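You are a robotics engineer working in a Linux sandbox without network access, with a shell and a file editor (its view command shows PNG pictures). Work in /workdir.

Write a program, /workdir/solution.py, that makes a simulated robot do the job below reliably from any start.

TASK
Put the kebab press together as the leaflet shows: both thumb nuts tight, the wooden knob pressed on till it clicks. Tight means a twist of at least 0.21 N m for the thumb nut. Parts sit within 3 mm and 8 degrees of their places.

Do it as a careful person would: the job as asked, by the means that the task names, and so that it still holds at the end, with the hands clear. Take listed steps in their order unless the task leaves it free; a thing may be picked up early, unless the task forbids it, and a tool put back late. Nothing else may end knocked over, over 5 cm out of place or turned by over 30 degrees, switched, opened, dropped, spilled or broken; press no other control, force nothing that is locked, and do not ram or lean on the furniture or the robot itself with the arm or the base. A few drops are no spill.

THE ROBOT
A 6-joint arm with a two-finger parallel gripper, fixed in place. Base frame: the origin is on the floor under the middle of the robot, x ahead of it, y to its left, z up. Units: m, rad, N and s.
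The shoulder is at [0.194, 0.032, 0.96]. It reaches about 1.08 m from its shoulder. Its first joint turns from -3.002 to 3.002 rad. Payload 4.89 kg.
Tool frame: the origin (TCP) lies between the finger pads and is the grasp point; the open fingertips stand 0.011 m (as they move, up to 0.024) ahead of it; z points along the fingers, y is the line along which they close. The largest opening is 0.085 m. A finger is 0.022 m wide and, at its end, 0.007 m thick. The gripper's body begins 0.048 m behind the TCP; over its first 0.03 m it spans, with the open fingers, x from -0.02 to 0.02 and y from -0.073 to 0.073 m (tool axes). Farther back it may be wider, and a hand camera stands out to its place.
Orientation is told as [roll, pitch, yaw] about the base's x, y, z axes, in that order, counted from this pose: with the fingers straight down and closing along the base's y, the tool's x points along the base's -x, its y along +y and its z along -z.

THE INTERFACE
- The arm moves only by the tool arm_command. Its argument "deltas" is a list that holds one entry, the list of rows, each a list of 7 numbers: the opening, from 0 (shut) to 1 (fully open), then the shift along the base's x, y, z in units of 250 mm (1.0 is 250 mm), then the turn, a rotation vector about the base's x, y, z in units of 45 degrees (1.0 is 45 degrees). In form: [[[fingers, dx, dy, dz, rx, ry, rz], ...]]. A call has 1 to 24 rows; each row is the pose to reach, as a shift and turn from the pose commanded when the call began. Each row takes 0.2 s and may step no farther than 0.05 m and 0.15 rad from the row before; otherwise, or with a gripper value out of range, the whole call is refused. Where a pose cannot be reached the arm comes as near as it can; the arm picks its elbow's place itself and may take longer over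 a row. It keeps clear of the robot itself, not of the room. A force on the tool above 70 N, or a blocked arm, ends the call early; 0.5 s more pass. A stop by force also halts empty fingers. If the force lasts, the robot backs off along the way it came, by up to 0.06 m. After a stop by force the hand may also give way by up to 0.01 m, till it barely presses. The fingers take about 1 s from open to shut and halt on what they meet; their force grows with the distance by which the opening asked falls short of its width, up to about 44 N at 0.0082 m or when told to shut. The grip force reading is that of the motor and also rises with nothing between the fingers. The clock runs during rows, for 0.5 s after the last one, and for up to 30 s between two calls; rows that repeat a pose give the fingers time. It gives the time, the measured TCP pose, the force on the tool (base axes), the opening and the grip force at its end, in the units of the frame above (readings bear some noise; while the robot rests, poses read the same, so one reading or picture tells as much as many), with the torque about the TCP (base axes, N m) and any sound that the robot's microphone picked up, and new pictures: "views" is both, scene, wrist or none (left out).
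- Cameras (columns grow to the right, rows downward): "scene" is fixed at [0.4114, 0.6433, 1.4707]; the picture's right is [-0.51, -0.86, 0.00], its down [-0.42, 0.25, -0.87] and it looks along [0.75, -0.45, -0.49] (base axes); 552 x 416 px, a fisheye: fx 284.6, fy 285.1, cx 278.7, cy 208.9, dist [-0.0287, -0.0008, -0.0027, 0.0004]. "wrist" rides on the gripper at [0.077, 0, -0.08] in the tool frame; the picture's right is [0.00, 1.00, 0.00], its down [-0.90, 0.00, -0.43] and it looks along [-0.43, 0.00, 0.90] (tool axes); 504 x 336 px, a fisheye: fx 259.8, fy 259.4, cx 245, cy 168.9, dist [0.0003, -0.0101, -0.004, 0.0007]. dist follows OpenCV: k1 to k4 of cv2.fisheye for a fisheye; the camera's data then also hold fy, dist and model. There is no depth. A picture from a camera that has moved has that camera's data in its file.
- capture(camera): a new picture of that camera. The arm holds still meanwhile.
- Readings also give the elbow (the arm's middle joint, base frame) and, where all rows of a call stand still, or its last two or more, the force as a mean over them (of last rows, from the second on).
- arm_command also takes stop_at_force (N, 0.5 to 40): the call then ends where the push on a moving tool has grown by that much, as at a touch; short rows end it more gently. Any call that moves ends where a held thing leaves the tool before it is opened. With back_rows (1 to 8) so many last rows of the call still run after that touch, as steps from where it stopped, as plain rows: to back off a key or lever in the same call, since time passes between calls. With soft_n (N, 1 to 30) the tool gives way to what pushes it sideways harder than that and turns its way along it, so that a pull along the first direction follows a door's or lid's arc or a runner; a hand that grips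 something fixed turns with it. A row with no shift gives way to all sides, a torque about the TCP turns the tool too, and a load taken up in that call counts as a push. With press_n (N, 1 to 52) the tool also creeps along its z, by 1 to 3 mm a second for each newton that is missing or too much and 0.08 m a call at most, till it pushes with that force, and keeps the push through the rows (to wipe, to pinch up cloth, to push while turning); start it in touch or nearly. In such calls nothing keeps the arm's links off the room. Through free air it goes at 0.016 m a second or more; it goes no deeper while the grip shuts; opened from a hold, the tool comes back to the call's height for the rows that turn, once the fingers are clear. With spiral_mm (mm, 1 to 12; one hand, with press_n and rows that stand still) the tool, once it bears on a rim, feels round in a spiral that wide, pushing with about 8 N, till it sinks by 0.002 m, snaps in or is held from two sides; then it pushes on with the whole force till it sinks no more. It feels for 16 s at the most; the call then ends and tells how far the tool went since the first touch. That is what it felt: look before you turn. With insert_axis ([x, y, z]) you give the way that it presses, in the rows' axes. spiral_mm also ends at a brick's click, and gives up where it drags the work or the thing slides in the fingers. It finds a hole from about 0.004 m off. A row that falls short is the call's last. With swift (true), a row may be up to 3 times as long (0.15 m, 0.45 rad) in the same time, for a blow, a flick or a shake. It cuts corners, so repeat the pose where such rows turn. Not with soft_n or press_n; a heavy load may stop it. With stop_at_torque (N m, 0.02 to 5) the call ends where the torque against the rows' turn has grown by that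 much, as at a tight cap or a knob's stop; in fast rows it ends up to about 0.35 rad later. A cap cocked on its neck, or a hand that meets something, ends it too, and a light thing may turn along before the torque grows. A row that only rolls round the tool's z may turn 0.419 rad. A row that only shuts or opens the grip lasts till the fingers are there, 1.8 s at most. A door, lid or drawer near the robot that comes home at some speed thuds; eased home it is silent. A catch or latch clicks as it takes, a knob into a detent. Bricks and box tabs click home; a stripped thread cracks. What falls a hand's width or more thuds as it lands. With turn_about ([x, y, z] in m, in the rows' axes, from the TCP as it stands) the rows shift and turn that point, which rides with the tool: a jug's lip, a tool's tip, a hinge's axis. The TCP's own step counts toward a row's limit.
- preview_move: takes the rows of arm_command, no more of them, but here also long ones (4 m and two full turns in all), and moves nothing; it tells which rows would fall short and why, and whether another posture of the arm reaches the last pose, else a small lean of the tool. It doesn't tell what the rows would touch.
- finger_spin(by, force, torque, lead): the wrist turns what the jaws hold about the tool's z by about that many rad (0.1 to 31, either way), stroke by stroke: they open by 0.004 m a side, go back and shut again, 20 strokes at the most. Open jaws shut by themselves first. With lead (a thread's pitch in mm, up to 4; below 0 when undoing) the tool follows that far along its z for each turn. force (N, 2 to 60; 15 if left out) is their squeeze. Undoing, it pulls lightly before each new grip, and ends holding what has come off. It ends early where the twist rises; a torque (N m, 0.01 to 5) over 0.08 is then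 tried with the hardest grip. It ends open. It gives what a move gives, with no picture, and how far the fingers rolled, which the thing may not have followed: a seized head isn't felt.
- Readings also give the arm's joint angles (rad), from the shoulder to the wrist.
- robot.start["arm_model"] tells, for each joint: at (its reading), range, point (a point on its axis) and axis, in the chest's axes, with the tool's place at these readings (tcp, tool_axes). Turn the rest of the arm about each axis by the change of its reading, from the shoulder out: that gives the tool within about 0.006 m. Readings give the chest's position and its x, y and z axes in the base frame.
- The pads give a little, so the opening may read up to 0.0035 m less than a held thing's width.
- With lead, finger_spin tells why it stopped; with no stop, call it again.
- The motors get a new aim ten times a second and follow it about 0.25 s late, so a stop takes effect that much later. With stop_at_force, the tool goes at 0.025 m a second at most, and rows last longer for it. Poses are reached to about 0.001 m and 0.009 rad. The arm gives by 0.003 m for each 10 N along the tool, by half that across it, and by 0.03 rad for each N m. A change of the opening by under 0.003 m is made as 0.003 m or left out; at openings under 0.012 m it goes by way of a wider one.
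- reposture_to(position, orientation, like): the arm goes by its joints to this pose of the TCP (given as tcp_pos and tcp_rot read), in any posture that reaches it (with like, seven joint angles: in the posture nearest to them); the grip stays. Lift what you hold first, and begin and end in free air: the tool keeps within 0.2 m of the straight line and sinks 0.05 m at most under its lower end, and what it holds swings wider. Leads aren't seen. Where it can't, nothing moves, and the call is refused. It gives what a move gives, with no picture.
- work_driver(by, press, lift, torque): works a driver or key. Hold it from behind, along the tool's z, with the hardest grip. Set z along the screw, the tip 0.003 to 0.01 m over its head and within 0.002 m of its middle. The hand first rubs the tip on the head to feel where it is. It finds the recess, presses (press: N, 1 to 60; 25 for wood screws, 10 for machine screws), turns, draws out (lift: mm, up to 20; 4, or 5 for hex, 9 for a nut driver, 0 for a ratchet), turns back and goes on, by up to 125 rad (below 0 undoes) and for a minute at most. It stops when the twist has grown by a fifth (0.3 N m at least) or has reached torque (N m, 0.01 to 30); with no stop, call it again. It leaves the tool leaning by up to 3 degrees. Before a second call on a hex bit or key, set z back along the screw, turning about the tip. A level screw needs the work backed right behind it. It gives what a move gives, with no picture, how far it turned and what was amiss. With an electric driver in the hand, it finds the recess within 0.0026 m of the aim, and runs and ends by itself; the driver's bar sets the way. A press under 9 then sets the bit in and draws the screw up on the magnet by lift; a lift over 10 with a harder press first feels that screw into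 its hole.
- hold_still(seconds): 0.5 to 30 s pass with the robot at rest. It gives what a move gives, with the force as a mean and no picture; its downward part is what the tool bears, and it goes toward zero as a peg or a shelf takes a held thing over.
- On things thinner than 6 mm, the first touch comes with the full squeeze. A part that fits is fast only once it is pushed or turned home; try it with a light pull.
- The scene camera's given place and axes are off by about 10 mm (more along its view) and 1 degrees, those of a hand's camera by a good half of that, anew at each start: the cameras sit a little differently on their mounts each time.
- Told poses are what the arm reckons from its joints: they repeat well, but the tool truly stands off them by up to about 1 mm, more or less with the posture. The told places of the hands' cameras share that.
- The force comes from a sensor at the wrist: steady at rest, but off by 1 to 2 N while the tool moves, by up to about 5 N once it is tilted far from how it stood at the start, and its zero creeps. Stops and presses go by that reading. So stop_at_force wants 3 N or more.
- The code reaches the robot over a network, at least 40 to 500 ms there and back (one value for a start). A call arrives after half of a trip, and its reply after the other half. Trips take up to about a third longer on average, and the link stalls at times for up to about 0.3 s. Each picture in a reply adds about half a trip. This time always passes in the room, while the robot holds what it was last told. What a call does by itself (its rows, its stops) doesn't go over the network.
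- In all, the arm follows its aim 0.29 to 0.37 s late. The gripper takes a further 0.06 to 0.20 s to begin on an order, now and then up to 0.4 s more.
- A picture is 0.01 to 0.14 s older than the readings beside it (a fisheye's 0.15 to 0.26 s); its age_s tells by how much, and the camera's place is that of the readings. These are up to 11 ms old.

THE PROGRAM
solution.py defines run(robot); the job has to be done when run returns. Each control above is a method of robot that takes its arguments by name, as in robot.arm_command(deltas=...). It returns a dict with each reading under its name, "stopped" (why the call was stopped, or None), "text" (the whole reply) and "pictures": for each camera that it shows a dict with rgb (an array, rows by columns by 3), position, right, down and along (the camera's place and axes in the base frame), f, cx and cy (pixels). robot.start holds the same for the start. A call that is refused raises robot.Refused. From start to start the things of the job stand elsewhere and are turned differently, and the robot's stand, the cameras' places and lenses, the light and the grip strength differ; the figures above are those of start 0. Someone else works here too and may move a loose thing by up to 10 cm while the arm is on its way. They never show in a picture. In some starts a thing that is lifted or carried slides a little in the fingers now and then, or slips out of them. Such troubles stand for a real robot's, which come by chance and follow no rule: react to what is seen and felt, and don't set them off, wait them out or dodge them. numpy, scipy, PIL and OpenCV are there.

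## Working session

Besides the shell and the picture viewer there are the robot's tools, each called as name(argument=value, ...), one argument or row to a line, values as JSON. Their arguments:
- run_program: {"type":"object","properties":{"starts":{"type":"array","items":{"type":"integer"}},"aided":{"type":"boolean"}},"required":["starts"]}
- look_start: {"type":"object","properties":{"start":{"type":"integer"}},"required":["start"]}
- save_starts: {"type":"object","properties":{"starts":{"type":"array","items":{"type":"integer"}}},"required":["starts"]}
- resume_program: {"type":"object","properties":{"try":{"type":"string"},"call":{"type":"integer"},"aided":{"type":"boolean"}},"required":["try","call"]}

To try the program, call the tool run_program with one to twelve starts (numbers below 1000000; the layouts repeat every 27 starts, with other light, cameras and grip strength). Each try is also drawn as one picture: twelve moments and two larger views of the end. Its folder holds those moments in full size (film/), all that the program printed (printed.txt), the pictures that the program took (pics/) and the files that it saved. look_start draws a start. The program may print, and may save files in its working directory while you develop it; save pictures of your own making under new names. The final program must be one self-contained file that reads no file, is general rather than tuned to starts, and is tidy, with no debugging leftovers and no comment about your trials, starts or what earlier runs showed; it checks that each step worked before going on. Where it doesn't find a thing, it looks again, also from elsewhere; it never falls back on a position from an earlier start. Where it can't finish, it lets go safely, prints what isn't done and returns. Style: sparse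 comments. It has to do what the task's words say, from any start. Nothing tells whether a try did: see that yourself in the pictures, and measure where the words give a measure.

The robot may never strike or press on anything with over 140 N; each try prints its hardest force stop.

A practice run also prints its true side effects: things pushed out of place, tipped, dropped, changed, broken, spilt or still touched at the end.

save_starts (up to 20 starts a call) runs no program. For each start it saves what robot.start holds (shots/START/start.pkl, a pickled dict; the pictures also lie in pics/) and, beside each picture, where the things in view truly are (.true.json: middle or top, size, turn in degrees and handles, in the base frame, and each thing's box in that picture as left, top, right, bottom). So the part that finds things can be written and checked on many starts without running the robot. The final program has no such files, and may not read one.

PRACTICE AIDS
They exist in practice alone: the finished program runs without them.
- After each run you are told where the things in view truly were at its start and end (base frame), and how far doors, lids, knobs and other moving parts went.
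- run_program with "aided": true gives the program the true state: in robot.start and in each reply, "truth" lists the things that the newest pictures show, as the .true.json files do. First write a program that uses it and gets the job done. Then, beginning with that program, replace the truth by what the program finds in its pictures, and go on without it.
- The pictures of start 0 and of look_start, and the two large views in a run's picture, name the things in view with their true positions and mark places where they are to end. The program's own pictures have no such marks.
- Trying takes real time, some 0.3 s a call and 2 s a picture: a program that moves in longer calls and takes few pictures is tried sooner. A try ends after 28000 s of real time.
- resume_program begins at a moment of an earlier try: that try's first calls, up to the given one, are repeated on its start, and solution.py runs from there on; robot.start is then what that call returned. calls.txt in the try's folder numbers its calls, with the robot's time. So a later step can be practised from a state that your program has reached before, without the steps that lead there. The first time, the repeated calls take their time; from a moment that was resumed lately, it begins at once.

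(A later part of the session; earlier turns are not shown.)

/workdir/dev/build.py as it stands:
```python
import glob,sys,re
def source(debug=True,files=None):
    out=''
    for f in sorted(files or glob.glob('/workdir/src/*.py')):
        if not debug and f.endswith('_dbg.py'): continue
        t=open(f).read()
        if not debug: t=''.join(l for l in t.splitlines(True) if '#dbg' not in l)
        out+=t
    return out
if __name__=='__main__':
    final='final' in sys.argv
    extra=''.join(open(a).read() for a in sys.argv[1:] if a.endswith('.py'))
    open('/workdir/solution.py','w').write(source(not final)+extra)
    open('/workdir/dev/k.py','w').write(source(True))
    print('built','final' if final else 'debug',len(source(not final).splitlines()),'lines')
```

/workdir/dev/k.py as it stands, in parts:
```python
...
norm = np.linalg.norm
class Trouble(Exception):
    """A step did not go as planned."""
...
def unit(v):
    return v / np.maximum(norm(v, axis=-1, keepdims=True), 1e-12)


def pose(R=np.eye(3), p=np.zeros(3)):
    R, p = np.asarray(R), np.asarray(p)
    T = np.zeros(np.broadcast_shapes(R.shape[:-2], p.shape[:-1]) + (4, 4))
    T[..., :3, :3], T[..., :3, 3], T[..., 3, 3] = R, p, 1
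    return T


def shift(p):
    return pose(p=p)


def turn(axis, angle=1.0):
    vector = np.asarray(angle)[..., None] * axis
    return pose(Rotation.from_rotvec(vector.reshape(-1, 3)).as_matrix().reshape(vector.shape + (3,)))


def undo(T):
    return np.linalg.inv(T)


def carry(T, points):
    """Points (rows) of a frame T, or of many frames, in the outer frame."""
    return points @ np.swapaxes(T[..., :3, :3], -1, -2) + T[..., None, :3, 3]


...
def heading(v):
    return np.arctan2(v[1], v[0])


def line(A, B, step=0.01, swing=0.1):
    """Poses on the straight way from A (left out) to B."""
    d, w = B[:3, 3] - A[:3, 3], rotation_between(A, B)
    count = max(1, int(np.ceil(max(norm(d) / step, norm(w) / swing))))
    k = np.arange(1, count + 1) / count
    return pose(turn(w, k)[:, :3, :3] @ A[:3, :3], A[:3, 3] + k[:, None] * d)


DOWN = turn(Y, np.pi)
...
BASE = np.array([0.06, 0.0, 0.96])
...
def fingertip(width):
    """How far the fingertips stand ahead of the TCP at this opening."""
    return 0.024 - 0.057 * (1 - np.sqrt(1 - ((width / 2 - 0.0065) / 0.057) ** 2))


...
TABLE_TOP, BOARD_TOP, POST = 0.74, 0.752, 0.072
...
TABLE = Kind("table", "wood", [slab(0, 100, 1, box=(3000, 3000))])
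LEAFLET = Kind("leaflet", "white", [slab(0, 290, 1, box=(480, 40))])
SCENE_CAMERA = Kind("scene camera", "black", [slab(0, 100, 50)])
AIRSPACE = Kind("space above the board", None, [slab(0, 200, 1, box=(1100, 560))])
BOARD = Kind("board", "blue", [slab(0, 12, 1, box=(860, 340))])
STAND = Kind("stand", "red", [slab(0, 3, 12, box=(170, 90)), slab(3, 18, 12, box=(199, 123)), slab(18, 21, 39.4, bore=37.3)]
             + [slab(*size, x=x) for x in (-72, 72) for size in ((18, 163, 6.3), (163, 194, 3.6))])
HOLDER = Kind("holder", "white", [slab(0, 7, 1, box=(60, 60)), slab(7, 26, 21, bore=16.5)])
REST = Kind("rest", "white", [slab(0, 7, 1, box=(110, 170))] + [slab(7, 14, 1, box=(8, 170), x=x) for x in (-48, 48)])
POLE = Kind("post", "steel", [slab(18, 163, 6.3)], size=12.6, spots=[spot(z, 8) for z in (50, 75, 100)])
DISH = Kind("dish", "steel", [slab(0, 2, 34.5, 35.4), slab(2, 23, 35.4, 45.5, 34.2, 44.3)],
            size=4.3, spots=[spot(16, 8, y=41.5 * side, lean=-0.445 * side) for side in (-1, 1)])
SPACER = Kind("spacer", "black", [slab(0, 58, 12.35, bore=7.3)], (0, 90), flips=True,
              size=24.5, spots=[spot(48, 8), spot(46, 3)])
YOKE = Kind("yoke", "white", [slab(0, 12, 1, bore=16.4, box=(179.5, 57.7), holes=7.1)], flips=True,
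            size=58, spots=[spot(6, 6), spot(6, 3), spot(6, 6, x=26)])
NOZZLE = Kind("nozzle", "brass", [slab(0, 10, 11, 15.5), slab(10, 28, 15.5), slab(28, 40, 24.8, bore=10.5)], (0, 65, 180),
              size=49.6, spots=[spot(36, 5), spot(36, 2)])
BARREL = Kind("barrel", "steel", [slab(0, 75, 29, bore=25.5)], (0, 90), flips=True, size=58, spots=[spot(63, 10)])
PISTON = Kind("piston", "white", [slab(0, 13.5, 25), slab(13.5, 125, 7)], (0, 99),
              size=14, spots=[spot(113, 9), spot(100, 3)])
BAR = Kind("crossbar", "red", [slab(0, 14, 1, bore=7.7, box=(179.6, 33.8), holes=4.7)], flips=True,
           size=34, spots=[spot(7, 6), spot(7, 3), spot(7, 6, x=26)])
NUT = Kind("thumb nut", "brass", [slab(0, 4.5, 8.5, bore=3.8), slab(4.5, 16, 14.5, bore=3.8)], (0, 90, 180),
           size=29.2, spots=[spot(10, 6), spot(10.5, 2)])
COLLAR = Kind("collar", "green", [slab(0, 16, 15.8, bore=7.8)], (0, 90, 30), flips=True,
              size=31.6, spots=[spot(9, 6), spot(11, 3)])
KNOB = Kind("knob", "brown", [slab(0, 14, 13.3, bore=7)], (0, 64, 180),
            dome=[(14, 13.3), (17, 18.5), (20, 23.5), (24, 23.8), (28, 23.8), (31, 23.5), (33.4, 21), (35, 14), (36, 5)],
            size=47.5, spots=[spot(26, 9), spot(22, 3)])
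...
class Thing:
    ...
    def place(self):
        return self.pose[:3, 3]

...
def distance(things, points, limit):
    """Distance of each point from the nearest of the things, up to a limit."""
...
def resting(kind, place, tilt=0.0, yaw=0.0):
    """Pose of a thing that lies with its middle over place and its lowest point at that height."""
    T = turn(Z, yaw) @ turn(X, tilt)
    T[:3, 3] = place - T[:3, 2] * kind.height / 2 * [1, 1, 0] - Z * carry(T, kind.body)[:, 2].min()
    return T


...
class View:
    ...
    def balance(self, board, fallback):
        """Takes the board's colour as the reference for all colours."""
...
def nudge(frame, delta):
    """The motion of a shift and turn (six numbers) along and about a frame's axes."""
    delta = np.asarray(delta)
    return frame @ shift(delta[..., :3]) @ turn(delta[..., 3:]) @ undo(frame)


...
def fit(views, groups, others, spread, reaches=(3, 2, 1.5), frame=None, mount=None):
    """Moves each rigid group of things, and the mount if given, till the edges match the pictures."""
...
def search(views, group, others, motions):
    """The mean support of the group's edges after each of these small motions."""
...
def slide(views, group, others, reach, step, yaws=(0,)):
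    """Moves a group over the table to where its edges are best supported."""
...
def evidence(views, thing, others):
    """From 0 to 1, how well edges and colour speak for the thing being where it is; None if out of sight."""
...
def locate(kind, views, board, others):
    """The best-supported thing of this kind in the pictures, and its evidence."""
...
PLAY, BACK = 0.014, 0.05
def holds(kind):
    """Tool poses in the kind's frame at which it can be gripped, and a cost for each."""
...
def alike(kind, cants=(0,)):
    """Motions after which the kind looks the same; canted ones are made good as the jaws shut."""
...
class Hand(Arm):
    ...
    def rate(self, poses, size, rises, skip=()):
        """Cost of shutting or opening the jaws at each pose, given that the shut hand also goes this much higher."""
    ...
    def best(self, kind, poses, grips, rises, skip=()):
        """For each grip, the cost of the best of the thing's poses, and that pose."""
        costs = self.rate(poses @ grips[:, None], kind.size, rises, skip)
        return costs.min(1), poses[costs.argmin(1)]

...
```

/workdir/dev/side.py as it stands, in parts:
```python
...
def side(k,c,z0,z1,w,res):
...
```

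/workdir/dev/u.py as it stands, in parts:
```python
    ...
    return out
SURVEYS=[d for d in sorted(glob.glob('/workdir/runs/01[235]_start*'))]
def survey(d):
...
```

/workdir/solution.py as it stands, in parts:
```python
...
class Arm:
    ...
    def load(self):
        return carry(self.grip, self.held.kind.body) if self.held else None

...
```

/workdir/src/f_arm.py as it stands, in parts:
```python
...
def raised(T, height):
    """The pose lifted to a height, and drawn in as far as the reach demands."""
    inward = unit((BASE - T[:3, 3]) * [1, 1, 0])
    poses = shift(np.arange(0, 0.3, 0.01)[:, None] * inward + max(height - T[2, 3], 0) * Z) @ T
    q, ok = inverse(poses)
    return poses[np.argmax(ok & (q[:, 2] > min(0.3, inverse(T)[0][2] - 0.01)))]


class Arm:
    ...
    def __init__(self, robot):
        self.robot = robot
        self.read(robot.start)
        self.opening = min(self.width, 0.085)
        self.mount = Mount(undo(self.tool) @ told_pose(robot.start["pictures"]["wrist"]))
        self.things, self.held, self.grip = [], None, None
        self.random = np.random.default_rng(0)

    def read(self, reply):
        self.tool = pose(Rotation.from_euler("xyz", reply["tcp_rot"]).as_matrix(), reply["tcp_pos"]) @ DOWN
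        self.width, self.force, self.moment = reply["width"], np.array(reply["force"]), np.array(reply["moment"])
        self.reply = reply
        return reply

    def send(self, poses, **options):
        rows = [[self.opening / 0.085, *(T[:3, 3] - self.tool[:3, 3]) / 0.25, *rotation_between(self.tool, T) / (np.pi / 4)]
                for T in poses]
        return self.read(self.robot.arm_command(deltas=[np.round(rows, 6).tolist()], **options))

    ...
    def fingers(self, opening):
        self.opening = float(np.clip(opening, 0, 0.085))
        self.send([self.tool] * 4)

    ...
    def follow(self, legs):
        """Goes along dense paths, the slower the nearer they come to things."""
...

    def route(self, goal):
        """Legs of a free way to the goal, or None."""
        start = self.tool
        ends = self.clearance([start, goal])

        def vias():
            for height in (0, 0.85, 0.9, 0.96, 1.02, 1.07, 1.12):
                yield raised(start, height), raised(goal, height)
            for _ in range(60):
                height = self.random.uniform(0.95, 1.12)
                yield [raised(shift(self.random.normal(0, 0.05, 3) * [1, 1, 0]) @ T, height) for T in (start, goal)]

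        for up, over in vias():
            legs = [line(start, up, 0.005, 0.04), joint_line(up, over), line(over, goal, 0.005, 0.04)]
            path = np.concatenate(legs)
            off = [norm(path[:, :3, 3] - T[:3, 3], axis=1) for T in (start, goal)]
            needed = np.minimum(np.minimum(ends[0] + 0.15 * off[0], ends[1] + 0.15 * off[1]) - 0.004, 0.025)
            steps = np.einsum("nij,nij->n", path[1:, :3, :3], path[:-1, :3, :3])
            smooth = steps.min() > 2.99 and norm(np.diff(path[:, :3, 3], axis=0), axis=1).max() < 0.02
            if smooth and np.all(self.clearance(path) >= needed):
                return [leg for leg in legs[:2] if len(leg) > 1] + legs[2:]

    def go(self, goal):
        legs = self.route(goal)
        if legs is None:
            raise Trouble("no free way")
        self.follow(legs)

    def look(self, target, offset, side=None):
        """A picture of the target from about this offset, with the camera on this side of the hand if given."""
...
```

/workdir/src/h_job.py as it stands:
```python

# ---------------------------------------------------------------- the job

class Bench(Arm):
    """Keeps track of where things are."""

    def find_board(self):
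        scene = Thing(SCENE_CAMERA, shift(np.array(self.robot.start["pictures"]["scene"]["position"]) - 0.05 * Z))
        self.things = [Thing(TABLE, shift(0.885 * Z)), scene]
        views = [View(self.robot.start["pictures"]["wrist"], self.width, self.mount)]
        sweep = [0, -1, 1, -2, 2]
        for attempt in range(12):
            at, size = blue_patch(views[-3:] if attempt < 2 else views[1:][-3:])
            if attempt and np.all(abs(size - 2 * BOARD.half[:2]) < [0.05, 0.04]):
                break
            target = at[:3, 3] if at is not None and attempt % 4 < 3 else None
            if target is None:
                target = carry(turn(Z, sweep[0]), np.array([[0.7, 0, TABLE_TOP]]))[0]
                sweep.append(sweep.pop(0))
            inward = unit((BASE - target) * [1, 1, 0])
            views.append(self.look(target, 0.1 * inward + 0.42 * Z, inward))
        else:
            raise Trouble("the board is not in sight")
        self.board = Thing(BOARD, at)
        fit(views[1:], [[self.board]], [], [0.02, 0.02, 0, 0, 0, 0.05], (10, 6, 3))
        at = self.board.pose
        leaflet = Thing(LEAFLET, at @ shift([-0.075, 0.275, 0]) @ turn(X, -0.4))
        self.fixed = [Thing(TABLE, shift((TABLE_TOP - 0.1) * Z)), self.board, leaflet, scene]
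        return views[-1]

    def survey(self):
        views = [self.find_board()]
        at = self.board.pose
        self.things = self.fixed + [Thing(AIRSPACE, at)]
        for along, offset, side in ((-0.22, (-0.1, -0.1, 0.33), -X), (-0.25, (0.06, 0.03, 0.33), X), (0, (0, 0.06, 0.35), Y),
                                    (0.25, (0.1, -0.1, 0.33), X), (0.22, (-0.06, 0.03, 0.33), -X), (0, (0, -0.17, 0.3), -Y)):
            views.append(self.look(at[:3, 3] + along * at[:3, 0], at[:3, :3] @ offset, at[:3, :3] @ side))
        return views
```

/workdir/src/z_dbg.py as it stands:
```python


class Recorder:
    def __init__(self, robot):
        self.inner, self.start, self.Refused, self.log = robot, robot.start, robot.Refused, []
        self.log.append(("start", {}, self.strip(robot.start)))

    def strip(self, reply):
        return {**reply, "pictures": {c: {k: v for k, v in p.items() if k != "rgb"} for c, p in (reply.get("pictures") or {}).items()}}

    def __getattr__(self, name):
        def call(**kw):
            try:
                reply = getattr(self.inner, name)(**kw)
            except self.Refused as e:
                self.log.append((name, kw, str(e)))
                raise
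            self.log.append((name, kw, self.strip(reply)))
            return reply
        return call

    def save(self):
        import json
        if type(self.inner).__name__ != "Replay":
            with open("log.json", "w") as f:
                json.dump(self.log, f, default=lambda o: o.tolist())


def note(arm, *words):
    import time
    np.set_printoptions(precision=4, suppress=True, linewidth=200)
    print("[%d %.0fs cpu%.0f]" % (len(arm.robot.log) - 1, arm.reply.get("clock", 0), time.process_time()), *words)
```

```bash
cd /workdir && python3 - <<'E'
p='src/h_job.py'; s=open(p).read()
a=s.index('        self.board = Thing(BOARD, at)')
s=s[:a].replace("# ---------------------------------------------------------------- the job","# ---------------------------------------------------------------- keeping track").replace("class Bench(Arm)","class Bench(Hand)")+'''        self.board = Thing(BOARD, at)
        views[-1].balance(self.board, np.log([100, 120, 140]))
        self.reference = views[-1].reference
        self.leaflet = Thing(LEAFLET, at @ LEAFLET_PLACE)
        self.things = [Thing(TABLE, shift((TABLE_TOP - 0.1) * Z)), self.board, self.leaflet, scene]
        return views[-1]

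    def snap(self):
        view = super().snap()
        if self.board:
            view.balance(self.board, self.reference)
        return view

    @property
    def scenery(self):
        """All that may hide a part."""
        return [thing for thing in self.things[2:] if thing.kind is not SCENE_CAMERA] + [self.held] * bool(self.held)

    def tour(self):
        """Pictures of the whole board."""
        at = self.board.pose
        return [self.look(at[:3, 3] + along * at[:3, 0], at[:3, :3] @ offset, at[:3, :3] @ side) for along, offset, side in (
            (-0.22, (-0.1, -0.1, 0.33), -X), (-0.25, (0.06, 0.03, 0.33), X), (0, (0, 0.06, 0.35), Y),
            (0.25, (0.1, -0.1, 0.33), X), (0.22, (-0.06, 0.03, 0.33), -X), (0, (0, -0.17, 0.3), -Y))]

    def circle(self, target, out, up, angles):
        """Pictures of a place from several sides, counted from the robot's."""
        inward = unit((BASE - target) * [1, 1, 0])
        sides = turn(Z, np.array(angles))[:, :3, :3] @ inward
        return [self.look(target, out * side + up * Z, side) for side in sides]

    def add(self, kind, views):
        """Adds a thing of this kind if the pictures show one that is not known yet."""
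        thing, score = locate(kind, views, self.board, self.scenery)
        note(self, "locate", kind.name, round(score, 2), thing and describe(self, thing))  #dbg
        if score > 0.3:
            thing.sure = score > 0.36 and thing.pose[2, 2] > 0.999 and kind is not KNOB
            self.things.append(thing)
            return thing

    def seek(self, kind, near):
        """Looks for a thing from above: round a place, then all over the board."""
        self.go(raised(self.tool, 1.02))
        for attempt in range(3):
            views = self.circle(np.r_[near[:2], BOARD_TOP], 0.1, 0.32, np.array([-1.4, 0, 1.4]) + 0.5 * attempt)
            if thing := self.add(kind, views) or self.add(kind, views + self.tour()):
                return thing
        raise Trouble(f"the {kind.name} is not in sight")

    def study(self, part):
        """Finds a part anew from close by."""
        views = self.circle(part.middle, 0.11, 0.17 + part.kind.height / 2, (-1.2, 0.2, 1.6))
        self.things.remove(part)
        found = self.add(part.kind, views)
        if found is None:
            return self.seek(part.kind, part.middle)
        found.sure |= norm(found.middle - part.middle) < 0.06
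        return found

    def calibrate(self, views):
        flat = [[thing] for thing in self.scenery if thing.kind.spots and thing.pose[2, 2] > 0.999]
        fit(views, flat + [self.press], self.scenery, [0.003, 0.003, 0, 0, 0, 0.02], (3, 2, 1.5, 1.5), mount=self.mount)
        note(self, "mount", mount_error(self))  #dbg

    def survey(self):
        """Calibrates the camera and finds everything."""
        views = [self.find_board()]
        self.things.append(Thing(AIRSPACE, self.board.pose))
        views += self.tour()
        self.things.pop()
        fit(views, [[self.board]], [], [0.02, 0.02, 0, 0, 0, 0.05], (20, 14, 10, 7, 6, 3, 3, 2, 2), mount=self.mount)
        self.leaflet.pose = self.board.pose @ LEAFLET_PLACE
        self.press = [self.add(STAND, views) or self.seek(STAND, self.board.place)]
        missing = []
        for kind in (BAR, NOZZLE, COLLAR, NUT, NUT, KNOB, YOKE, SPACER, SPACER, PISTON, DISH, BARREL):
            if not self.add(kind, views):
                missing.append(kind)
            if kind is NOZZLE:
                self.calibrate(views)
        for kind in missing:
            self.seek(kind, self.board.place)
        for kind, riders in ((HOLDER, [NOZZLE]), (REST, [YOKE, BAR])):
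            middle = np.mean([thing.middle for thing in self.things if thing.kind in riders], 0)
            rack = Thing(kind, pose(self.board.pose[:3, :3], np.r_[middle[:2], BOARD_TOP]))
            score = slide(views, [rack], self.scenery, 0.03, 0.002)
            fit(views, [[rack]], self.scenery, [0.003, 0.003, 0, 0, 0, 0.05])
            self.things.append(rack)
            note(self, kind.name, round(score, 2), (undo(self.board.pose) @ rack.pose)[:3, 3])  #dbg
        views += self.circle(self.press[0].middle, 0.15, 0.17, (-1.3, 0, 1.3))
        views += self.circle(self.press[0].middle, 0.04, 0.22, (2.5, -2.5))
        self.calibrate(views)
        note(self, "stand", describe(self, self.press[0]))  #dbg
'''
s=s.replace('''    """Keeps track of where things are."""
''','''    """Keeps track of where things are."""

    board = None
''')
s=s.replace('''class Bench(Hand)''','''LEAFLET_PLACE = shift([-0.075, 0.27, 0]) @ turn(X, -0.4)


class Bench(Hand)''')
open(p,'w').write(s)

p='src/f_arm.py'; s=open(p).read()
s=s.replace('''        self.reply = reply
        return reply
''','''        self.reply = reply
        if self.held:
            self.held.pose = self.tool @ self.grip
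        return reply
''')
s=s.replace('''        self.robot = robot
        self.read(robot.start)
''','''        self.robot = robot
        self.things, self.held, self.grip = [], None, None
        self.read(robot.start)
''').replace('''        self.things, self.held, self.grip = [], None, None
        self.random''','''        self.random''')
s=s.replace('''    def route(self, goal):''','''    def creep(self, goal, force=5, step=0.004, **options):
        """Goes straight toward the goal till it touches something; tells whether it got there."""
        rows = line(self.tool, goal, step, 0.02)
        for first in range(0, len(rows), 24):
            if self.send(rows[first:first + 24], stop_at_force=force, **options)["stopped"]:
                return False
        return True

    def back_off(self):
        self.follow([line(self.tool, self.tool @ shift(-BACK * Z))])

    def route(self, goal):''')
open(p,'w').write(s)
E
cat > src/i_job.py <<'E'


# ---------------------------------------------------------------- the job

class Step:
    """Where a part goes, how high it is let go, and the things that it is threaded onto or into (mm above the board)."""

    def __init__(self, kind, side, seat, free, *guides):
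        self.kind, self.x, self.seat, self.free = kind, side * POST, seat / 1000, free / 1000
        self.guides = [(guide, z / 1000) for guide, z in guides]
        self.hover = self.guides[0][1] + 0.012
        self.rises = np.linspace(0, self.hover - self.free, 4)


STEPS = [
    Step(DISH, 0, 18, 18, (STAND, 21)),
    Step(SPACER, -1, 18, 83, (STAND, 194), (STAND, 163)),
    Step(SPACER, 1, 18, 83, (STAND, 194), (STAND, 163)),
    Step(YOKE, 0, 76, 121, (STAND, 194), (STAND, 163)),
    Step(NOZZLE, 0, 60, 60, (YOKE, 88), (YOKE, 78)),
    Step(BARREL, 0, 88, 88, (NOZZLE, 100)),
    Step(PISTON, 0, 100, 100, (BARREL, 163)),
    Step(BAR, 0, 163, 163, (PISTON, 225), (STAND, 194)),
    Step(NUT, -1, 177, 191, (STAND, 194)),
    Step(NUT, 1, 177, 191, (STAND, 194)),
    Step(COLLAR, 0, 177, 177, (PISTON, 225)),
    Step(KNOB, 0, 213, 214, (PISTON, 225)),
]


class Job(Bench):

    def station(self, step, height, guide=STAND):
        """The part's pose at a height above its seat's axis, as the guide marks that."""
        thing = next(thing for thing in self.press if thing.kind is guide)
        on_axis = carry(thing.pose, np.array([[step.x, 0, min(BOARD_TOP + height - thing.place[2], guide.height)]]))[0]
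        return pose(self.press[0].pose[:3, :3], np.r_[on_axis[:2], BOARD_TOP + height])

    def confirm(self, group, view):
        """Refines where a group stands, and tells whether the picture shows it there."""
        slide([view], group, self.scenery, 0.003, 0.001)
        fit([view], [group], self.scenery, [0.002, 0.002, 0, 0, 0, 0.02])
        score = evidence([view], group[0], self.scenery) or 0
        note(self, "confirm", round(score, 2), describe(self, group[0]))  #dbg
        return score > 0.22

    def pick(self, part, grip, grasp):
        kind, planned = part.kind, part.pose
        self.opening = kind.size + PLAY
        self.go(grasp @ shift(-BACK * Z))
        if not self.confirm([part], self.snap()):
            raise Trouble(f"the {kind.name} is no longer there")
        grasp = part.pose @ undo(planned) @ grasp
        self.follow([line(self.tool, grasp @ shift(-0.7 * BACK * Z))])
        if not self.creep(grasp, 8):
            raise Trouble(f"the fingers met something on their way to the {kind.name}")
        error = (undo(self.tool) @ grasp)[:3, 3]
        self.fingers(0)
        note(self, "gripped", self.width, error * 1000, self.force)  #dbg
        if abs(self.width - kind.size) > 0.003:
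            raise Trouble(f"the fingers missed the {kind.name}")
        self.things.remove(part)
        self.held, self.grip = part, shift(error * [1, 0, 1]) @ undo(grip)
        self.send(line(self.tool, raised(self.tool, self.tool[2, 3] + 0.025)))
        self.check_hold()

    def check_hold(self):
        if abs(self.width - self.held.kind.size) > 0.004:
            raise Trouble(f"the {self.held.kind.name} slipped")

    def measure_grip(self, view):
        """Measures how the part sits in the fingers, and tells whether it has slid."""
        part, expected = self.held, self.held.pose
        pads = self.tool @ shift((fingertip(self.width) - 0.008) * Z)
        fit([view], [[part]], [], [0.001, 0.0002, 0, 0, 0.005, 0.001], frame=pads)
        firm, firm_score = part.pose, evidence([view], part, []) or 0
        part.pose = expected
        for x, z, pitch in ((0.008, 0.012, 0.3), (0.002, 0.003, 0.06)):
            motions = nudge(pads, [(a * x, 0, b * z, 0, c * pitch, 0) for a, b, c in product(np.linspace(-1, 1, 11), repeat=3)])
            part.pose = motions[search([view], [part], [], motions).argmax()] @ part.pose
        fit([view], [[part]], [], [0.002, 0.0002, 0.002, 0.001, 0.05, 0.001], frame=pads)
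        loose_score = evidence([view], part, []) or 0
        note(self, "in hand firm", round(firm_score, 2), offset(pads, expected, firm), "loose", round(loose_score, 2), offset(pads, expected, part.pose))  #dbg
        slid = loose_score > 1.2 * firm_score
        part.pose = part.pose if slid else firm
        self.grip = undo(self.tool) @ part.pose
        note(self, "held", describe(self, part))  #dbg
        return slid

    def facing(self, goal, rises):
        """The best of the ways round in which the held part can be brought to the goal."""
        kind = self.held.kind
        (cost,), (best,) = self.best(kind, goal @ alike(kind), undo(self.grip)[None], rises)
        if np.isinf(cost):
            raise Trouble(f"the {kind.name} cannot be put there as it is held")
        return undo(goal) @ best

    def let_go(self, at=None):
        part, self.held = self.held, None
        self.fingers(part.kind.size + PLAY)
        part.pose = part.pose if at is None else at
        self.things.append(part)
        self.back_off()

    def free_places(self, kind, near):
        """Places on the board, within easy reach and clear of all things, best first."""
        grid = carry(self.board.pose, np.array([(x, y, BOARD.height) for x, y in product(
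            np.arange(-0.36, 0.37, 0.02), np.arange(-0.1, 0.13, 0.02))]))
        room = distance(self.scenery, grid + 0.01 * Z, 0.15) - kind.half.max()
        cost = 0.08 * norm(grid - near, axis=1) - np.minimum(room, 0.07) + np.maximum(norm((grid - BASE)[:, :2], axis=1) - 0.8, 0)
        places = []
        for i in np.argsort(cost):
            if room[i] > 0.015 and all(norm(grid[i] - place) > 0.07 for place in places):
                places.append(grid[i])
        return places[:4]

    def perches(self, part):
        """Poses in which to set a part down, upright if possible, else so that it comes to lie on its side."""
        yaws = heading(self.board.pose[:3, 0]) + np.arange(8) * np.pi / 4
        places = self.free_places(part.kind, part.middle)
        upright = [resting(part.kind, place, 0, yaw) for place in places for yaw in yaws[:1 if part.kind.round else 4]]
        return upright + [resting(part.kind, place, tilt, yaw) for tilt in (1.3, 1.57) for place in places for yaw in yaws if part.kind.round]

    def set_down(self, perch):
        part = self.held
        facing = self.facing(perch, (0, 0.02))
        self.go(shift(0.02 * Z) @ perch @ facing @ undo(self.grip))
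        self.measure_grip(self.snap())
        self.creep(shift(-0.004 * Z) @ perch @ facing @ undo(self.grip), 4, 0.002)
        self.check_hold()
        part.sure = perch[2, 2] > 0.999
        self.let_go(perch)

    def move_over(self, part):
        """Puts a part nearer, or more upright, for a better grip."""
        for perch in self.perches(part):
            if plan := self.plan(part, perch, (0, 0.02)):
                note(self, "move over", perch[:3, 3], perch[2, 2], self.cost)  #dbg
                self.pick(part, *plan)
                return self.set_down(perch)
        raise Trouble(f"there is no way to grip the {part.kind.name}")

    def feel(self):
        """Feels for the hole that the part has just missed."""
        self.send([self.tool] * 2, press_n=6, spiral_mm=3, insert_axis=[0, 0, -1])
        note(self, "spiral", brief(self))  #dbg

    def insert(self, step):
        part = self.held

        def aim(height, guide):
            return self.station(step, height, guide) @ facing @ undo(self.grip)

        def height():
            return (part.pose @ undo(facing))[2, 3] - BOARD_TOP

        first, last = step.guides[0][0], step.guides[-1][0]
        for attempt in range(5):
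            facing = self.facing(self.station(step, step.free), step.rises)
            self.go(aim(step.hover, first))
            view = self.snap()
            self.check_hold()
            if self.measure_grip(view):
                continue
            if not self.confirm(self.press, view):
                raise Trouble("the press is no longer there")
            self.measure_seated([view], first)
            for guide, entry in step.guides:
                if height() > entry + 0.005:
                    self.creep(aim(entry + 0.003, guide))
                if height() < entry + 0.005:
                    self.creep(aim(max(entry - 0.004, step.free - 0.002), guide), step=0.002)
                note(self, "entry", round(entry * 1000), "at", round(height() * 1000, 1), "off", (part.pose @ undo(facing) - self.station(step, height(), guide))[:2, 3] * 1000, brief(self))  #dbg
                self.check_hold()
                if height() > entry - 0.0013:
                    self.feel()
                if height() > entry - 0.0013:
                    break
            else:
                rest = height() - step.free + 0.002 * (step.free < step.seat + 0.02)
                for drop, stride in ((rest - 0.005, 0.005), (min(rest, 0.005), 0.002)):
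                    if drop > 0.001 and not self.creep(shift(-drop * Z) @ self.tool, step=stride):
                        break
                note(self, "down at", round(height() * 1000, 1), brief(self))  #dbg
                self.check_hold()
                if height() < step.free + 0.003:
                    return
            self.send(line(self.tool, shift((step.hover - height()) * Z) @ self.tool, 0.006))
        raise Trouble(f"the {part.kind.name} does not go in")

    def measure_seated(self, views, kind):
        for thing in self.press[1:]:
            if thing.kind is kind:
                fit(views, [[thing]], self.scenery, [0.0005, 0.0005, 0, 0, 0, 0.002])
                note(self, "seated", round(evidence(views, thing, self.scenery) or 0, 2), (undo(self.press[0].pose) @ thing.pose)[:3, 3] * 1000, describe(self, thing))  #dbg

    def screw(self, step):
        """Runs the held nut down its stud and tightens it."""
        nut, grip, top = self.held, self.grip, self.held.place[2] - BOARD_TOP
        upright, rolled = self.tool[:3, :3] @ undo(self.grip)[:3, :3].T, 0
        level = self.tool
        self.held = None
        for _ in range(10):
            self.read(self.robot.finger_spin(by=10, force=20, torque=0.27, lead=2))
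            note(self, "spin", brief(self))  #dbg
            self.opening = self.width
            if self.reply["stopped"]:
                break
            rolled += self.reply["fingers rolled"]
            height = max(top - 0.002 * rolled / (2 * np.pi), step.seat)
            self.follow([line(self.tool, shift(0.005 * Z) @ self.tool)])
            centred = pose(level[:3, :3], self.station(step, height)[:3, 3] + (level[2, 3] - BOARD_TOP - top) * Z)
            self.follow([line(self.tool, shift(0.005 * Z) @ centred), line(shift(0.005 * Z) @ centred, centred)])
        tight = "torque" in (self.reply["stopped"] or "")
        self.held = nut
        self.let_go(self.station(step, step.seat))
        if not tight:
            raise Trouble("the thumb nut does not come tight")

    def press_knob(self, step):
        """Presses the knob with the shut fingertips till it clicks."""
        top = self.station(step, step.free + KNOB.height, PISTON)
        tips = np.array([DOWN @ turn(Y, pitch) @ shift(-fingertip(0) * Z) for pitch in np.radians([0, 8, -8, 16, -16])])
        poses = (shift(0.008 * Z) @ top @ alike(KNOB) @ tips[:, None]).reshape(-1, 4, 4)
        start = poses[self.rate(poses, 0, (0,)).argmin()]
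        self.opening = 0
        self.go(start)
        self.creep(shift(-0.012 * Z) @ start, step=0.002)
        note(self, "knob touch", brief(self))  #dbg
        for _ in range(20):
            if "snap" in self.reply["text"] or self.force[2] > 55:
                break
            self.send([shift(-0.0015 * Z) @ self.tool] * 2)
        note(self, "knob", brief(self))  #dbg
        clicked = "snap" in self.reply["text"]
        self.send(line(self.tool, shift(0.02 * Z) @ self.tool))
        self.back_off()
        if not clicked:
            raise Trouble("the knob does not click")

    def draw_near(self):
        """Pulls the stand by a post till the arm can stand upright over both."""
        stand = self.press[0]
        for _ in range(3):
            post = max((Thing(POLE, stand.pose @ shift(x * X)) for x in (-POST, POST)), key=lambda post: norm(post.place - BASE))
            way = (BASE - post.place) * [1, 1, 0]
            if norm(way) < 0.865:
                return
            way *= 1 - 0.857 / norm(way)
            grips, costs = holds(POLE)
            poses = post.pose @ alike(POLE) @ grips[:, None]
            costs = costs[:, None] + self.rate(poses, POLE.size, ()) + self.rate(shift(way) @ poses, POLE.size, (), [stand])
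            note(self, "drag", way, costs.min())  #dbg
            if np.isinf(costs.min()):
                return
            grasp = poses.reshape(-1, 4, 4)[costs.argmin()]
            self.opening = POLE.size + PLAY
            self.go(grasp @ shift(-BACK * Z))
            if self.creep(grasp, 8):
                self.fingers(0)
                self.creep(shift(way) @ self.tool, 35)
                note(self, "dragged", brief(self))  #dbg
                self.fingers(POLE.size + PLAY)
                stand.pose = shift(self.tool[:3, 3] * [1, 1, 0] - grasp[:3, 3] * [1, 1, 0]) @ stand.pose
            self.back_off()
            self.find_press()
            stand = self.press[0]

    def find_press(self):
        old = self.press[0]
        self.go(raised(self.tool, 1.02))
        self.things.remove(old)
        stand = self.seek(STAND, old.middle)
        if stand.pose[:3, 0] @ old.pose[:3, 0] < 0:
            stand.pose = stand.pose @ turn(Z, np.pi)
        for thing in self.press[1:]:
            thing.pose = stand.pose @ undo(old.pose) @ thing.pose
        self.press[0] = stand
        fit(self.circle(stand.middle, 0.13, 0.19, (-1, 1)), [self.press], self.scenery, [0.003, 0.003, 0, 0, 0, 0.02])

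    def recover(self, part):
        """Gets the hand empty and clear, and finds the part again."""
        if self.held and abs(self.width - part.kind.size) < 0.004:
            self.go(raised(self.tool, self.tool[2, 3] + 0.03))
            for perch in self.perches(part):
                if np.isfinite(self.best(part.kind, perch @ alike(part.kind), undo(self.grip)[None], (0, 0.02))[0]):
                    return self.set_down(perch)
        self.held = None
        self.fingers(part.kind.size + PLAY)
        self.back_off()
        if part in self.things:
            self.things.remove(part)
        self.seek(part.kind, part.middle)

    def put(self, step):
        kind = step.kind
        for _ in range(8):
            goal = self.station(step, step.free)
            part = min((thing for thing in self.things if thing.kind is kind and thing not in self.press),
                       key=lambda thing: norm(thing.place - goal[:3, 3]))
            try:
                if not part.sure:
                    part = self.study(part)
                plan = self.plan(part, goal, step.rises, upright=kind is NUT)
                if plan is None:
                    self.move_over(part)
                    continue
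                note(self, "==", kind.name, self.cost)  #dbg
                self.pick(part, *plan)
                self.insert(step)
                if kind is NUT:
                    self.screw(step)
                else:
                    self.let_go(self.station(step, step.seat, step.guides[-1][0]))
                self.press.append(part)
                self.measure_seated([self.snap()], kind)
                if kind is KNOB:
                    self.press_knob(step)
                return
            except Trouble as trouble:
                print(f"{trouble}; trying again")
                self.recover(part)
        raise Trouble(f"the {kind.name} is not on")


def run(robot):
    robot = Recorder(robot)  #dbg
    job = Job(robot)
    try:
        job.survey()
        job.draw_near()
        for step in STEPS:
            job.put(step)
        job.go(raised(job.tool, 1.1))
    except Trouble as trouble:
        print(f"Not done: {trouble}.")
    finally:  #dbg
        robot.save()  #dbg
E
cat >> src/z_dbg.py <<'E'


def brief(arm):
    r = arm.reply
    heard = [l for l in r["text"].split("\n") if "heard" in l]
    return "F%s M%s w%.4f %s %s" % (r["force"], r["moment"], r["width"], (r["stopped"] or "")[:170].replace("the force on the tool changed by as much as was asked; the commanded pose now lies on the row's line, as far along as the tool got", "touch"), " ".join(heard))


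def offset(frame, A, B):
    D = undo(frame) @ B @ undo(A) @ frame
    return np.round(np.r_[D[:3, 3], Rotation.from_matrix(D[:3, :3]).as_rotvec()] * 1000, 1)


def mount_error(arm):
    return offset(arm.mount.told, arm.mount.told, arm.mount.true)


def describe(arm, thing):
    text = "%s %s t%.0f" % (thing.kind.name, np.round(thing.middle, 4), np.degrees(np.arccos(np.clip(thing.pose[2, 2], -1, 1))))
    truth = arm.reply.get("truth") or []
    same = [t for t in (truth.get("things", []) if isinstance(truth, dict) else truth) if thing.kind.name in t["name"] and "holder" not in t["name"]]
    if same:
        t = min(same, key=lambda t: norm(thing.middle - t["centre"]))
        text += " err%s tt%s" % (np.round((thing.middle - t["centre"]) * 1000, 1), t["tilt"])
    return text
E
cat > dev/replay.py <<'E'
"""Offline replay of a debug run: python3 replay.py RUN  (diverges silently if the program changed)"""
from u import *
class End(BaseException): pass
class Replay:
    class Refused(Exception): pass
    def __init__(s,d,stop=None):
        s.d=d; s.log=json.load(open(d+'/log.json')); s.i=0; s.stop=stop or len(s.log)-1; s.start=s.full(0); s.warned=False
    def full(s,i):
        r=dict(s.log[i][2]); r['pictures']={c:{**p,'rgb':cv2.imread('%s/pics/%03d_%s.png'%(s.d,i,c))[...,::-1].copy()} for c,p in r['pictures'].items()}
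        return r
    def __getattr__(s,name):
        def call(**kw):
            s.i+=1
            if s.i>s.stop: raise End
            n,k,r=s.log[s.i]
            if not s.warned and (n!=name or 'deltas' in k and (np.shape(k['deltas'])!=np.shape(kw['deltas']) or abs(np.array(k['deltas'])-kw['deltas']).max()>.01)):
                print('DIVERGED at',s.i); s.warned=True
            if isinstance(r,str): raise s.Refused(r)
            return s.full(s.i)
        return call
def replay(name,stop=None):
    jobs=[]; init=K.Job.__init__
    def spy(self,robot): jobs.append(self); init(self,robot)
    K.Job.__init__=spy
    try: K.run(Replay('/workdir/runs/'+name,stop))
    except End: pass
    return jobs[0]
if __name__=='__main__': replay(sys.argv[1],int(sys.argv[2]) if sys.argv[2:] else None)
E
python3 dev/build.py && python3 -c "import solution"; rm -rf __pycache__
```

```text
built debug 1385 lines
```

run_program(
  starts=[2,5],
  aided=true,
)

```text
start 2: the program ran to its end; ended at 959 s after 261 calls; force stops 0; side effects: none; picture: runs/016_start2/film.png
truly, at the start (base frame, m): press stand middle [0.728, -0.28, 0.849], turned 106.0 degrees; steel dish middle [0.532, -0.158, 0.764], turned 101.0 degrees; black spacer middle [0.628, -0.104, 0.781], turned 27.0 degrees; black spacer middle [0.735, -0.067, 0.781], turned 143.0 degrees; wide yoke middle [0.917, -0.109, 0.772], turned -136.0 degrees; brass nozzle middle [0.476, -0.259, 0.78], turned -136.0 degrees; steel barrel middle [0.63, -0.468, 0.789], turned -174.0 degrees; white piston middle [0.522, -0.524, 0.814], turned 55.0 degrees; red crossbar middle [0.85, -0.041, 0.773], turned -136.0 degrees; green collar middle [0.835, 0.15, 0.76], turned 57.0 degrees; thumb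 nut middle [0.398, -0.363, 0.76], turned 168.0 degrees; thumb nut middle [0.504, -0.341, 0.76], turned -126.0 degrees; wooden knob middle [0.322, -0.416, 0.77], turned 146.0 degrees; white nozzle holder middle [0.476, -0.259, 0.765], turned -136.0 degrees
truly, at the end (base frame, m): press stand middle [0.728, -0.28, 0.849], turned 106.0 degrees; steel dish middle [0.725, -0.277, 0.784], turned 120.0 degrees; black spacer middle [0.708, -0.211, 0.799], turned 26.0 degrees; black spacer middle [0.748, -0.35, 0.799], turned 139.0 degrees; wide yoke middle [0.728, -0.281, 0.834], turned -74.0 degrees; steel barrel middle [0.73, -0.281, 0.877], turned -158.0 degrees; white piston middle [0.729, -0.281, 0.914], turned 86.0 degrees; red crossbar middle [0.728, -0.28, 0.922], turned 107.0 degrees; green collar middle [0.729, -0.281, 0.937], turned 15.0 degrees; thumb nut middle [0.748, -0.349, 0.937], turned 49.0 degrees; thumb nut middle [0.707, -0.211, 0.937], turned 122.0 degrees; wooden knob middle [0.729, -0.281, 0.983], turned -167.0 degrees; blue prep board middle [0.661, -0.219, 0.746], turned -136.0 degrees; leaflet middle [0.927, -0.443, 0.873], turned -130.0 degrees; white nozzle holder middle [0.476, -0.259, 0.765], turned -136.0 degrees; white plate rest middle [0.885, -0.077, 0.759], turned -136.0 degrees
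0.0453 the twist at the wrist rose to the torque asked for 
[213 857s cpu61] seated 0.2 [-72.3273   0.5345 177.    ] thumb nut [ 0.708  -0.2112  0.937 ] t0 err[ 1.  -0.2  0. ] tt0
[213 857s cpu61] seated 0.15 [ 72.8273   0.0206 177.    ] thumb nut [ 0.749  -0.3504  0.937 ] t0 err[ 1.  -1.4  0. ] tt0
[213 857s cpu61] == collar (np.float64(0.20258743224774206), np.float64(0.024012966142772887), (0,))
[215 863s cpu62] confirm 0.53 collar [0.8362 0.1485 0.76  ] t0 err[ 1.2 -1.5 -0. ] tt0
[218 869s cpu62] gripped 0.0313 [-0.2221 -0.4199  0.2638] [ 0.2 -0.6  0.7]
[222 879s cpu62] in hand firm 0.46 [-1.4 -0.  -0.  -0.   1.   0. ] loose 0.46 [-0.7 -0.  -1.3  0.   9.7  0. ]
[222 879s cpu62] held collar [ 0.7335 -0.2822  0.9969] t0 err[ 2.5 -1.2 -1.1] tt0
[222 879s cpu63] confirm 0.51 stand [ 0.7288 -0.2818  0.849 ] t0 err[ 0.8 -1.8  0. ] tt0
[222 879s cpu63] seated 0.12 [  1.7524   2.3097 100.    ] piston [ 0.7315 -0.2828  0.9145] t0 err[ 2.5 -1.8  0.5] tt0
[224 883s cpu63] entry 225 at 221.3 off [-0.273  -0.0143] F[0.4, -0.1, 0.8] M[0.0, 0.08, 0.02] w0.0313  
[226 887s cpu63] down at 177.2 F[-0.5, -0.8, 4.8] M[0.17, 0.05, 0.06] w0.0313  
[229 893s cpu63] seated 0.42 [  1.5558   1.5825 177.    ] collar [ 0.7307 -0.2828  0.937 ] t0 err[ 1.7 -1.8  0. ] tt0
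[236 911s cpu64] locate knob 0.58 knob [ 0.3232 -0.4166  0.77  ] t0 err[ 1.2 -0.6 -0. ] tt0
[236 911s cpu64] == knob (np.float64(0.001765461913335442), np.float64(0.003073161946927283), (0,))
[238 916s cpu64] confirm 0.54 knob [ 0.3228 -0.4166  0.77  ] t0 err[ 0.8 -0.6 -0. ] tt0
[241 922s cpu65] gripped 0.0471 [ 0.4728 -0.3868  0.1722] [-0.2 -0.9  0.6]
[245 932s cpu65] in hand firm 0.4 [ 0.5 -0.2 -0.   0.  -0.5 -0. ] loose 0.42 [ 1.5 -0.3 -0.9  0.  -3.1 -0. ]
[245 932s cpu65] held knob [ 0.731  -0.2835  1.0068] t0 err[ 0.  -0.5 -0.2] tt1
[245 932s cpu66] confirm 0.4 stand [ 0.7285 -0.2811  0.849 ] t0 err[ 0.5 -1.1  0. ] tt0
[245 932s cpu66] seated 0.06 [  1.1843   1.6403 100.    ] piston [ 0.7304 -0.2818  0.9145] t0 err[ 1.4 -0.8  0.5] tt0
[247 936s cpu66] entry 225 at 222.0 off [-0.2539  0.0259] F[-1.1, -0.5, 1.7] M[0.08, 0.06, 0.05] w0.0471  
[249 938s cpu66] down at 213.9 F[-1.4, -0.5, 4.3] M[0.09, 0.02, 0.04] w0.0471  
[252 944s cpu66] seated 0.49 [  0.9143   1.4285 213.    ] knob [ 0.7301 -0.2816  0.983 ] t0 err[ 1.1 -0.6 -1. ] tt0
[254 948s cpu66] knob touch F[0.2, -0.8, 1.2] M[0.05, 0.05, 0.06] w0.0000 stopped in row 7: touch 
[258 953s cpu66] knob F[-0.7, 0.5, 10.8] M[0.05, 0.09, 0.06] w0.0000  heard: snap

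start 5: the program crashed; ended at 505 s after 204 calls; force stops 0; side effects: none; picture: runs/016_start5/film.png
truly, at the start (base frame, m): press stand middle [0.763, -0.132, 0.849], turned 80.0 degrees; steel dish middle [0.617, -0.116, 0.764], turned -90.0 degrees; black spacer middle [0.606, 0.207, 0.781], turned 161.0 degrees; black spacer middle [0.574, -0.008, 0.781], turned -116.0 degrees; wide yoke middle [0.831, 0.143, 0.772], turned -90.0 degrees; brass nozzle middle [0.628, -0.276, 0.78], turned -90.0 degrees; steel barrel middle [0.805, -0.305, 0.789], turned 95.0 degrees; white piston middle [0.791, -0.429, 0.814], turned 2.0 degrees; red crossbar middle [0.736, 0.143, 0.773], turned -90.0 degrees; green collar middle [0.671, 0.178, 0.76], turned 171.0 degrees; thumb nut middle [0.642, -0.406, 0.76], turned -105.0 degrees; wooden knob middle [0.625, -0.526, 0.77], turned -150.0 degrees
truly, at the end (base frame, m): press stand middle [0.763, -0.132, 0.849], turned 80.0 degrees; steel dish middle [0.759, -0.127, 0.784], turned -81.0 degrees; black spacer middle [0.775, -0.061, 0.799], turned 135.0 degrees; black spacer middle [0.751, -0.203, 0.799], turned -122.0 degrees; wide yoke middle [0.763, -0.132, 0.834], turned -100.0 degrees; steel barrel middle [0.761, -0.132, 0.877], turned 101.0 degrees; white piston middle [0.762, -0.132, 0.914], turned 24.0 degrees; red crossbar middle [0.763, -0.132, 0.922], turned -100.0 degrees; green collar middle [0.671, 0.178, 0.76], turned 171.0 degrees; thumb nut middle [0.751, -0.203, 0.943], turned 17.0 degrees; thumb nut middle [0.642, -0.406, 0.76], turned -105.0 degrees; wooden knob middle [0.625, -0.526, 0.77], turned -150.0 degrees; blue prep board middle [0.729, -0.117, 0.746], turned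 -90.0 degrees; white nozzle holder middle [0.628, -0.276, 0.765], turned -90.0 degrees; leaflet middle [1.084, -0.07, 0.873], turned -85.0 degrees; white plate rest middle [0.786, 0.143, 0.759], turned -90.0 degrees
easured one; trying again
[187 443s cpu52] locate thumb nut 0.53 thumb nut [ 0.6522 -0.3428  0.76  ] t0 err[ 0.2  0.2 -0. ] tt0
[187 443s cpu52] == thumb nut (np.float64(0.0008839715232152279), np.float64(0.10250979303127344), (0,))
[189 448s cpu52] confirm 0.42 thumb nut [ 0.652  -0.3417  0.76  ] t0 err[-0.   1.3 -0. ] tt0
[192 454s cpu52] gripped 0.03 [ 0.2951 -0.1101 -0.1221] [ 0.1 -0.3  0. ]
[195 461s cpu52] in hand firm 0.32 [ 0.1 -0.   0.  -0.  -0.1 -0. ] loose 0.42 [-1.9  0.1  2.1  0.  37.8 -0. ]
[195 461s cpu52] held thumb nut [ 0.7498 -0.2013  0.964 ] t2 err[ 0.8  1.7 -2. ] tt0
[197 464s cpu52] in hand firm 0.42 [ 0.2  0.1 -0.  -0.  -0.3 -0. ] loose 0.41 [ -0.1   0.1   0.3  -0.  -26.5  -0. ]
[197 464s cpu52] held thumb nut [ 0.7502 -0.203   0.966 ] t0 err[ 1.2  2.  -2. ] tt2
[197 464s cpu53] confirm 0.45 stand [ 0.7637 -0.1318  0.849 ] t0 err[0.7 0.2 0. ] tt0
[199 467s cpu53] entry 194 at 191.2 off [0.3259 0.381 ] F[2.3, 2.2, 2.2] M[-0.11, -0.09, 0.02] w0.0296  
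[200 469s cpu53] down at 190.8 F[2.9, 2.8, 5.5] M[-0.05, -0.07, 0.01] w0.0296  
[201 501s cpu53] spin F[-0.4, 0.6, -0.9] M[-0.1, -0.08, 0.01] w0.0444  
Traceback (most recent call last):
  File "solution.py", line 1323, in run
    job.put(step)
    ~~~~~~~^^^^^^
  File "solution.py", line 1302, in put
    self.screw(step)
    ~~~~~~~~~~^^^^^^
  File "solution.py", line 1203, in screw
    self.follow([line(self.tool, shift(0.005 * Z) @ centred), line(shift(0.005 * Z) @ centred, centred)])
    ~~~~~~~~~~~^^^^^^^^^^^^^^^^^^^^^^^^^^^^^^^^^^^^^^^^^^^^^^^^^^^^^^^^^^^^^^^^^^^^^^^^^^^^^^^^^^^^^^^^^^
  File "solution.py", line 748, in follow
    if self.send(rows[first:first + 22])["stopped"]:
       ~~~~~~~~~^^^^^^^^^^^^^^^^^^^^^^^^
  File "solution.py", line 712, in send
    return self.read(self.robot.arm_command(deltas=[np.round(rows, 6).tolist()], **options))
                     ~~~~~~~~~~~~~~~~~~~~~~^^^^^^^^^^^^^^^^^^^^^^^^^^^^^^^^^^^^^^^^^^^^^^^^
  File "solution.py", line 1342, in call
    reply = getattr(self.inner, name)(**kw)
Refused: row 1 steps farther than a row can; nothing moved
```

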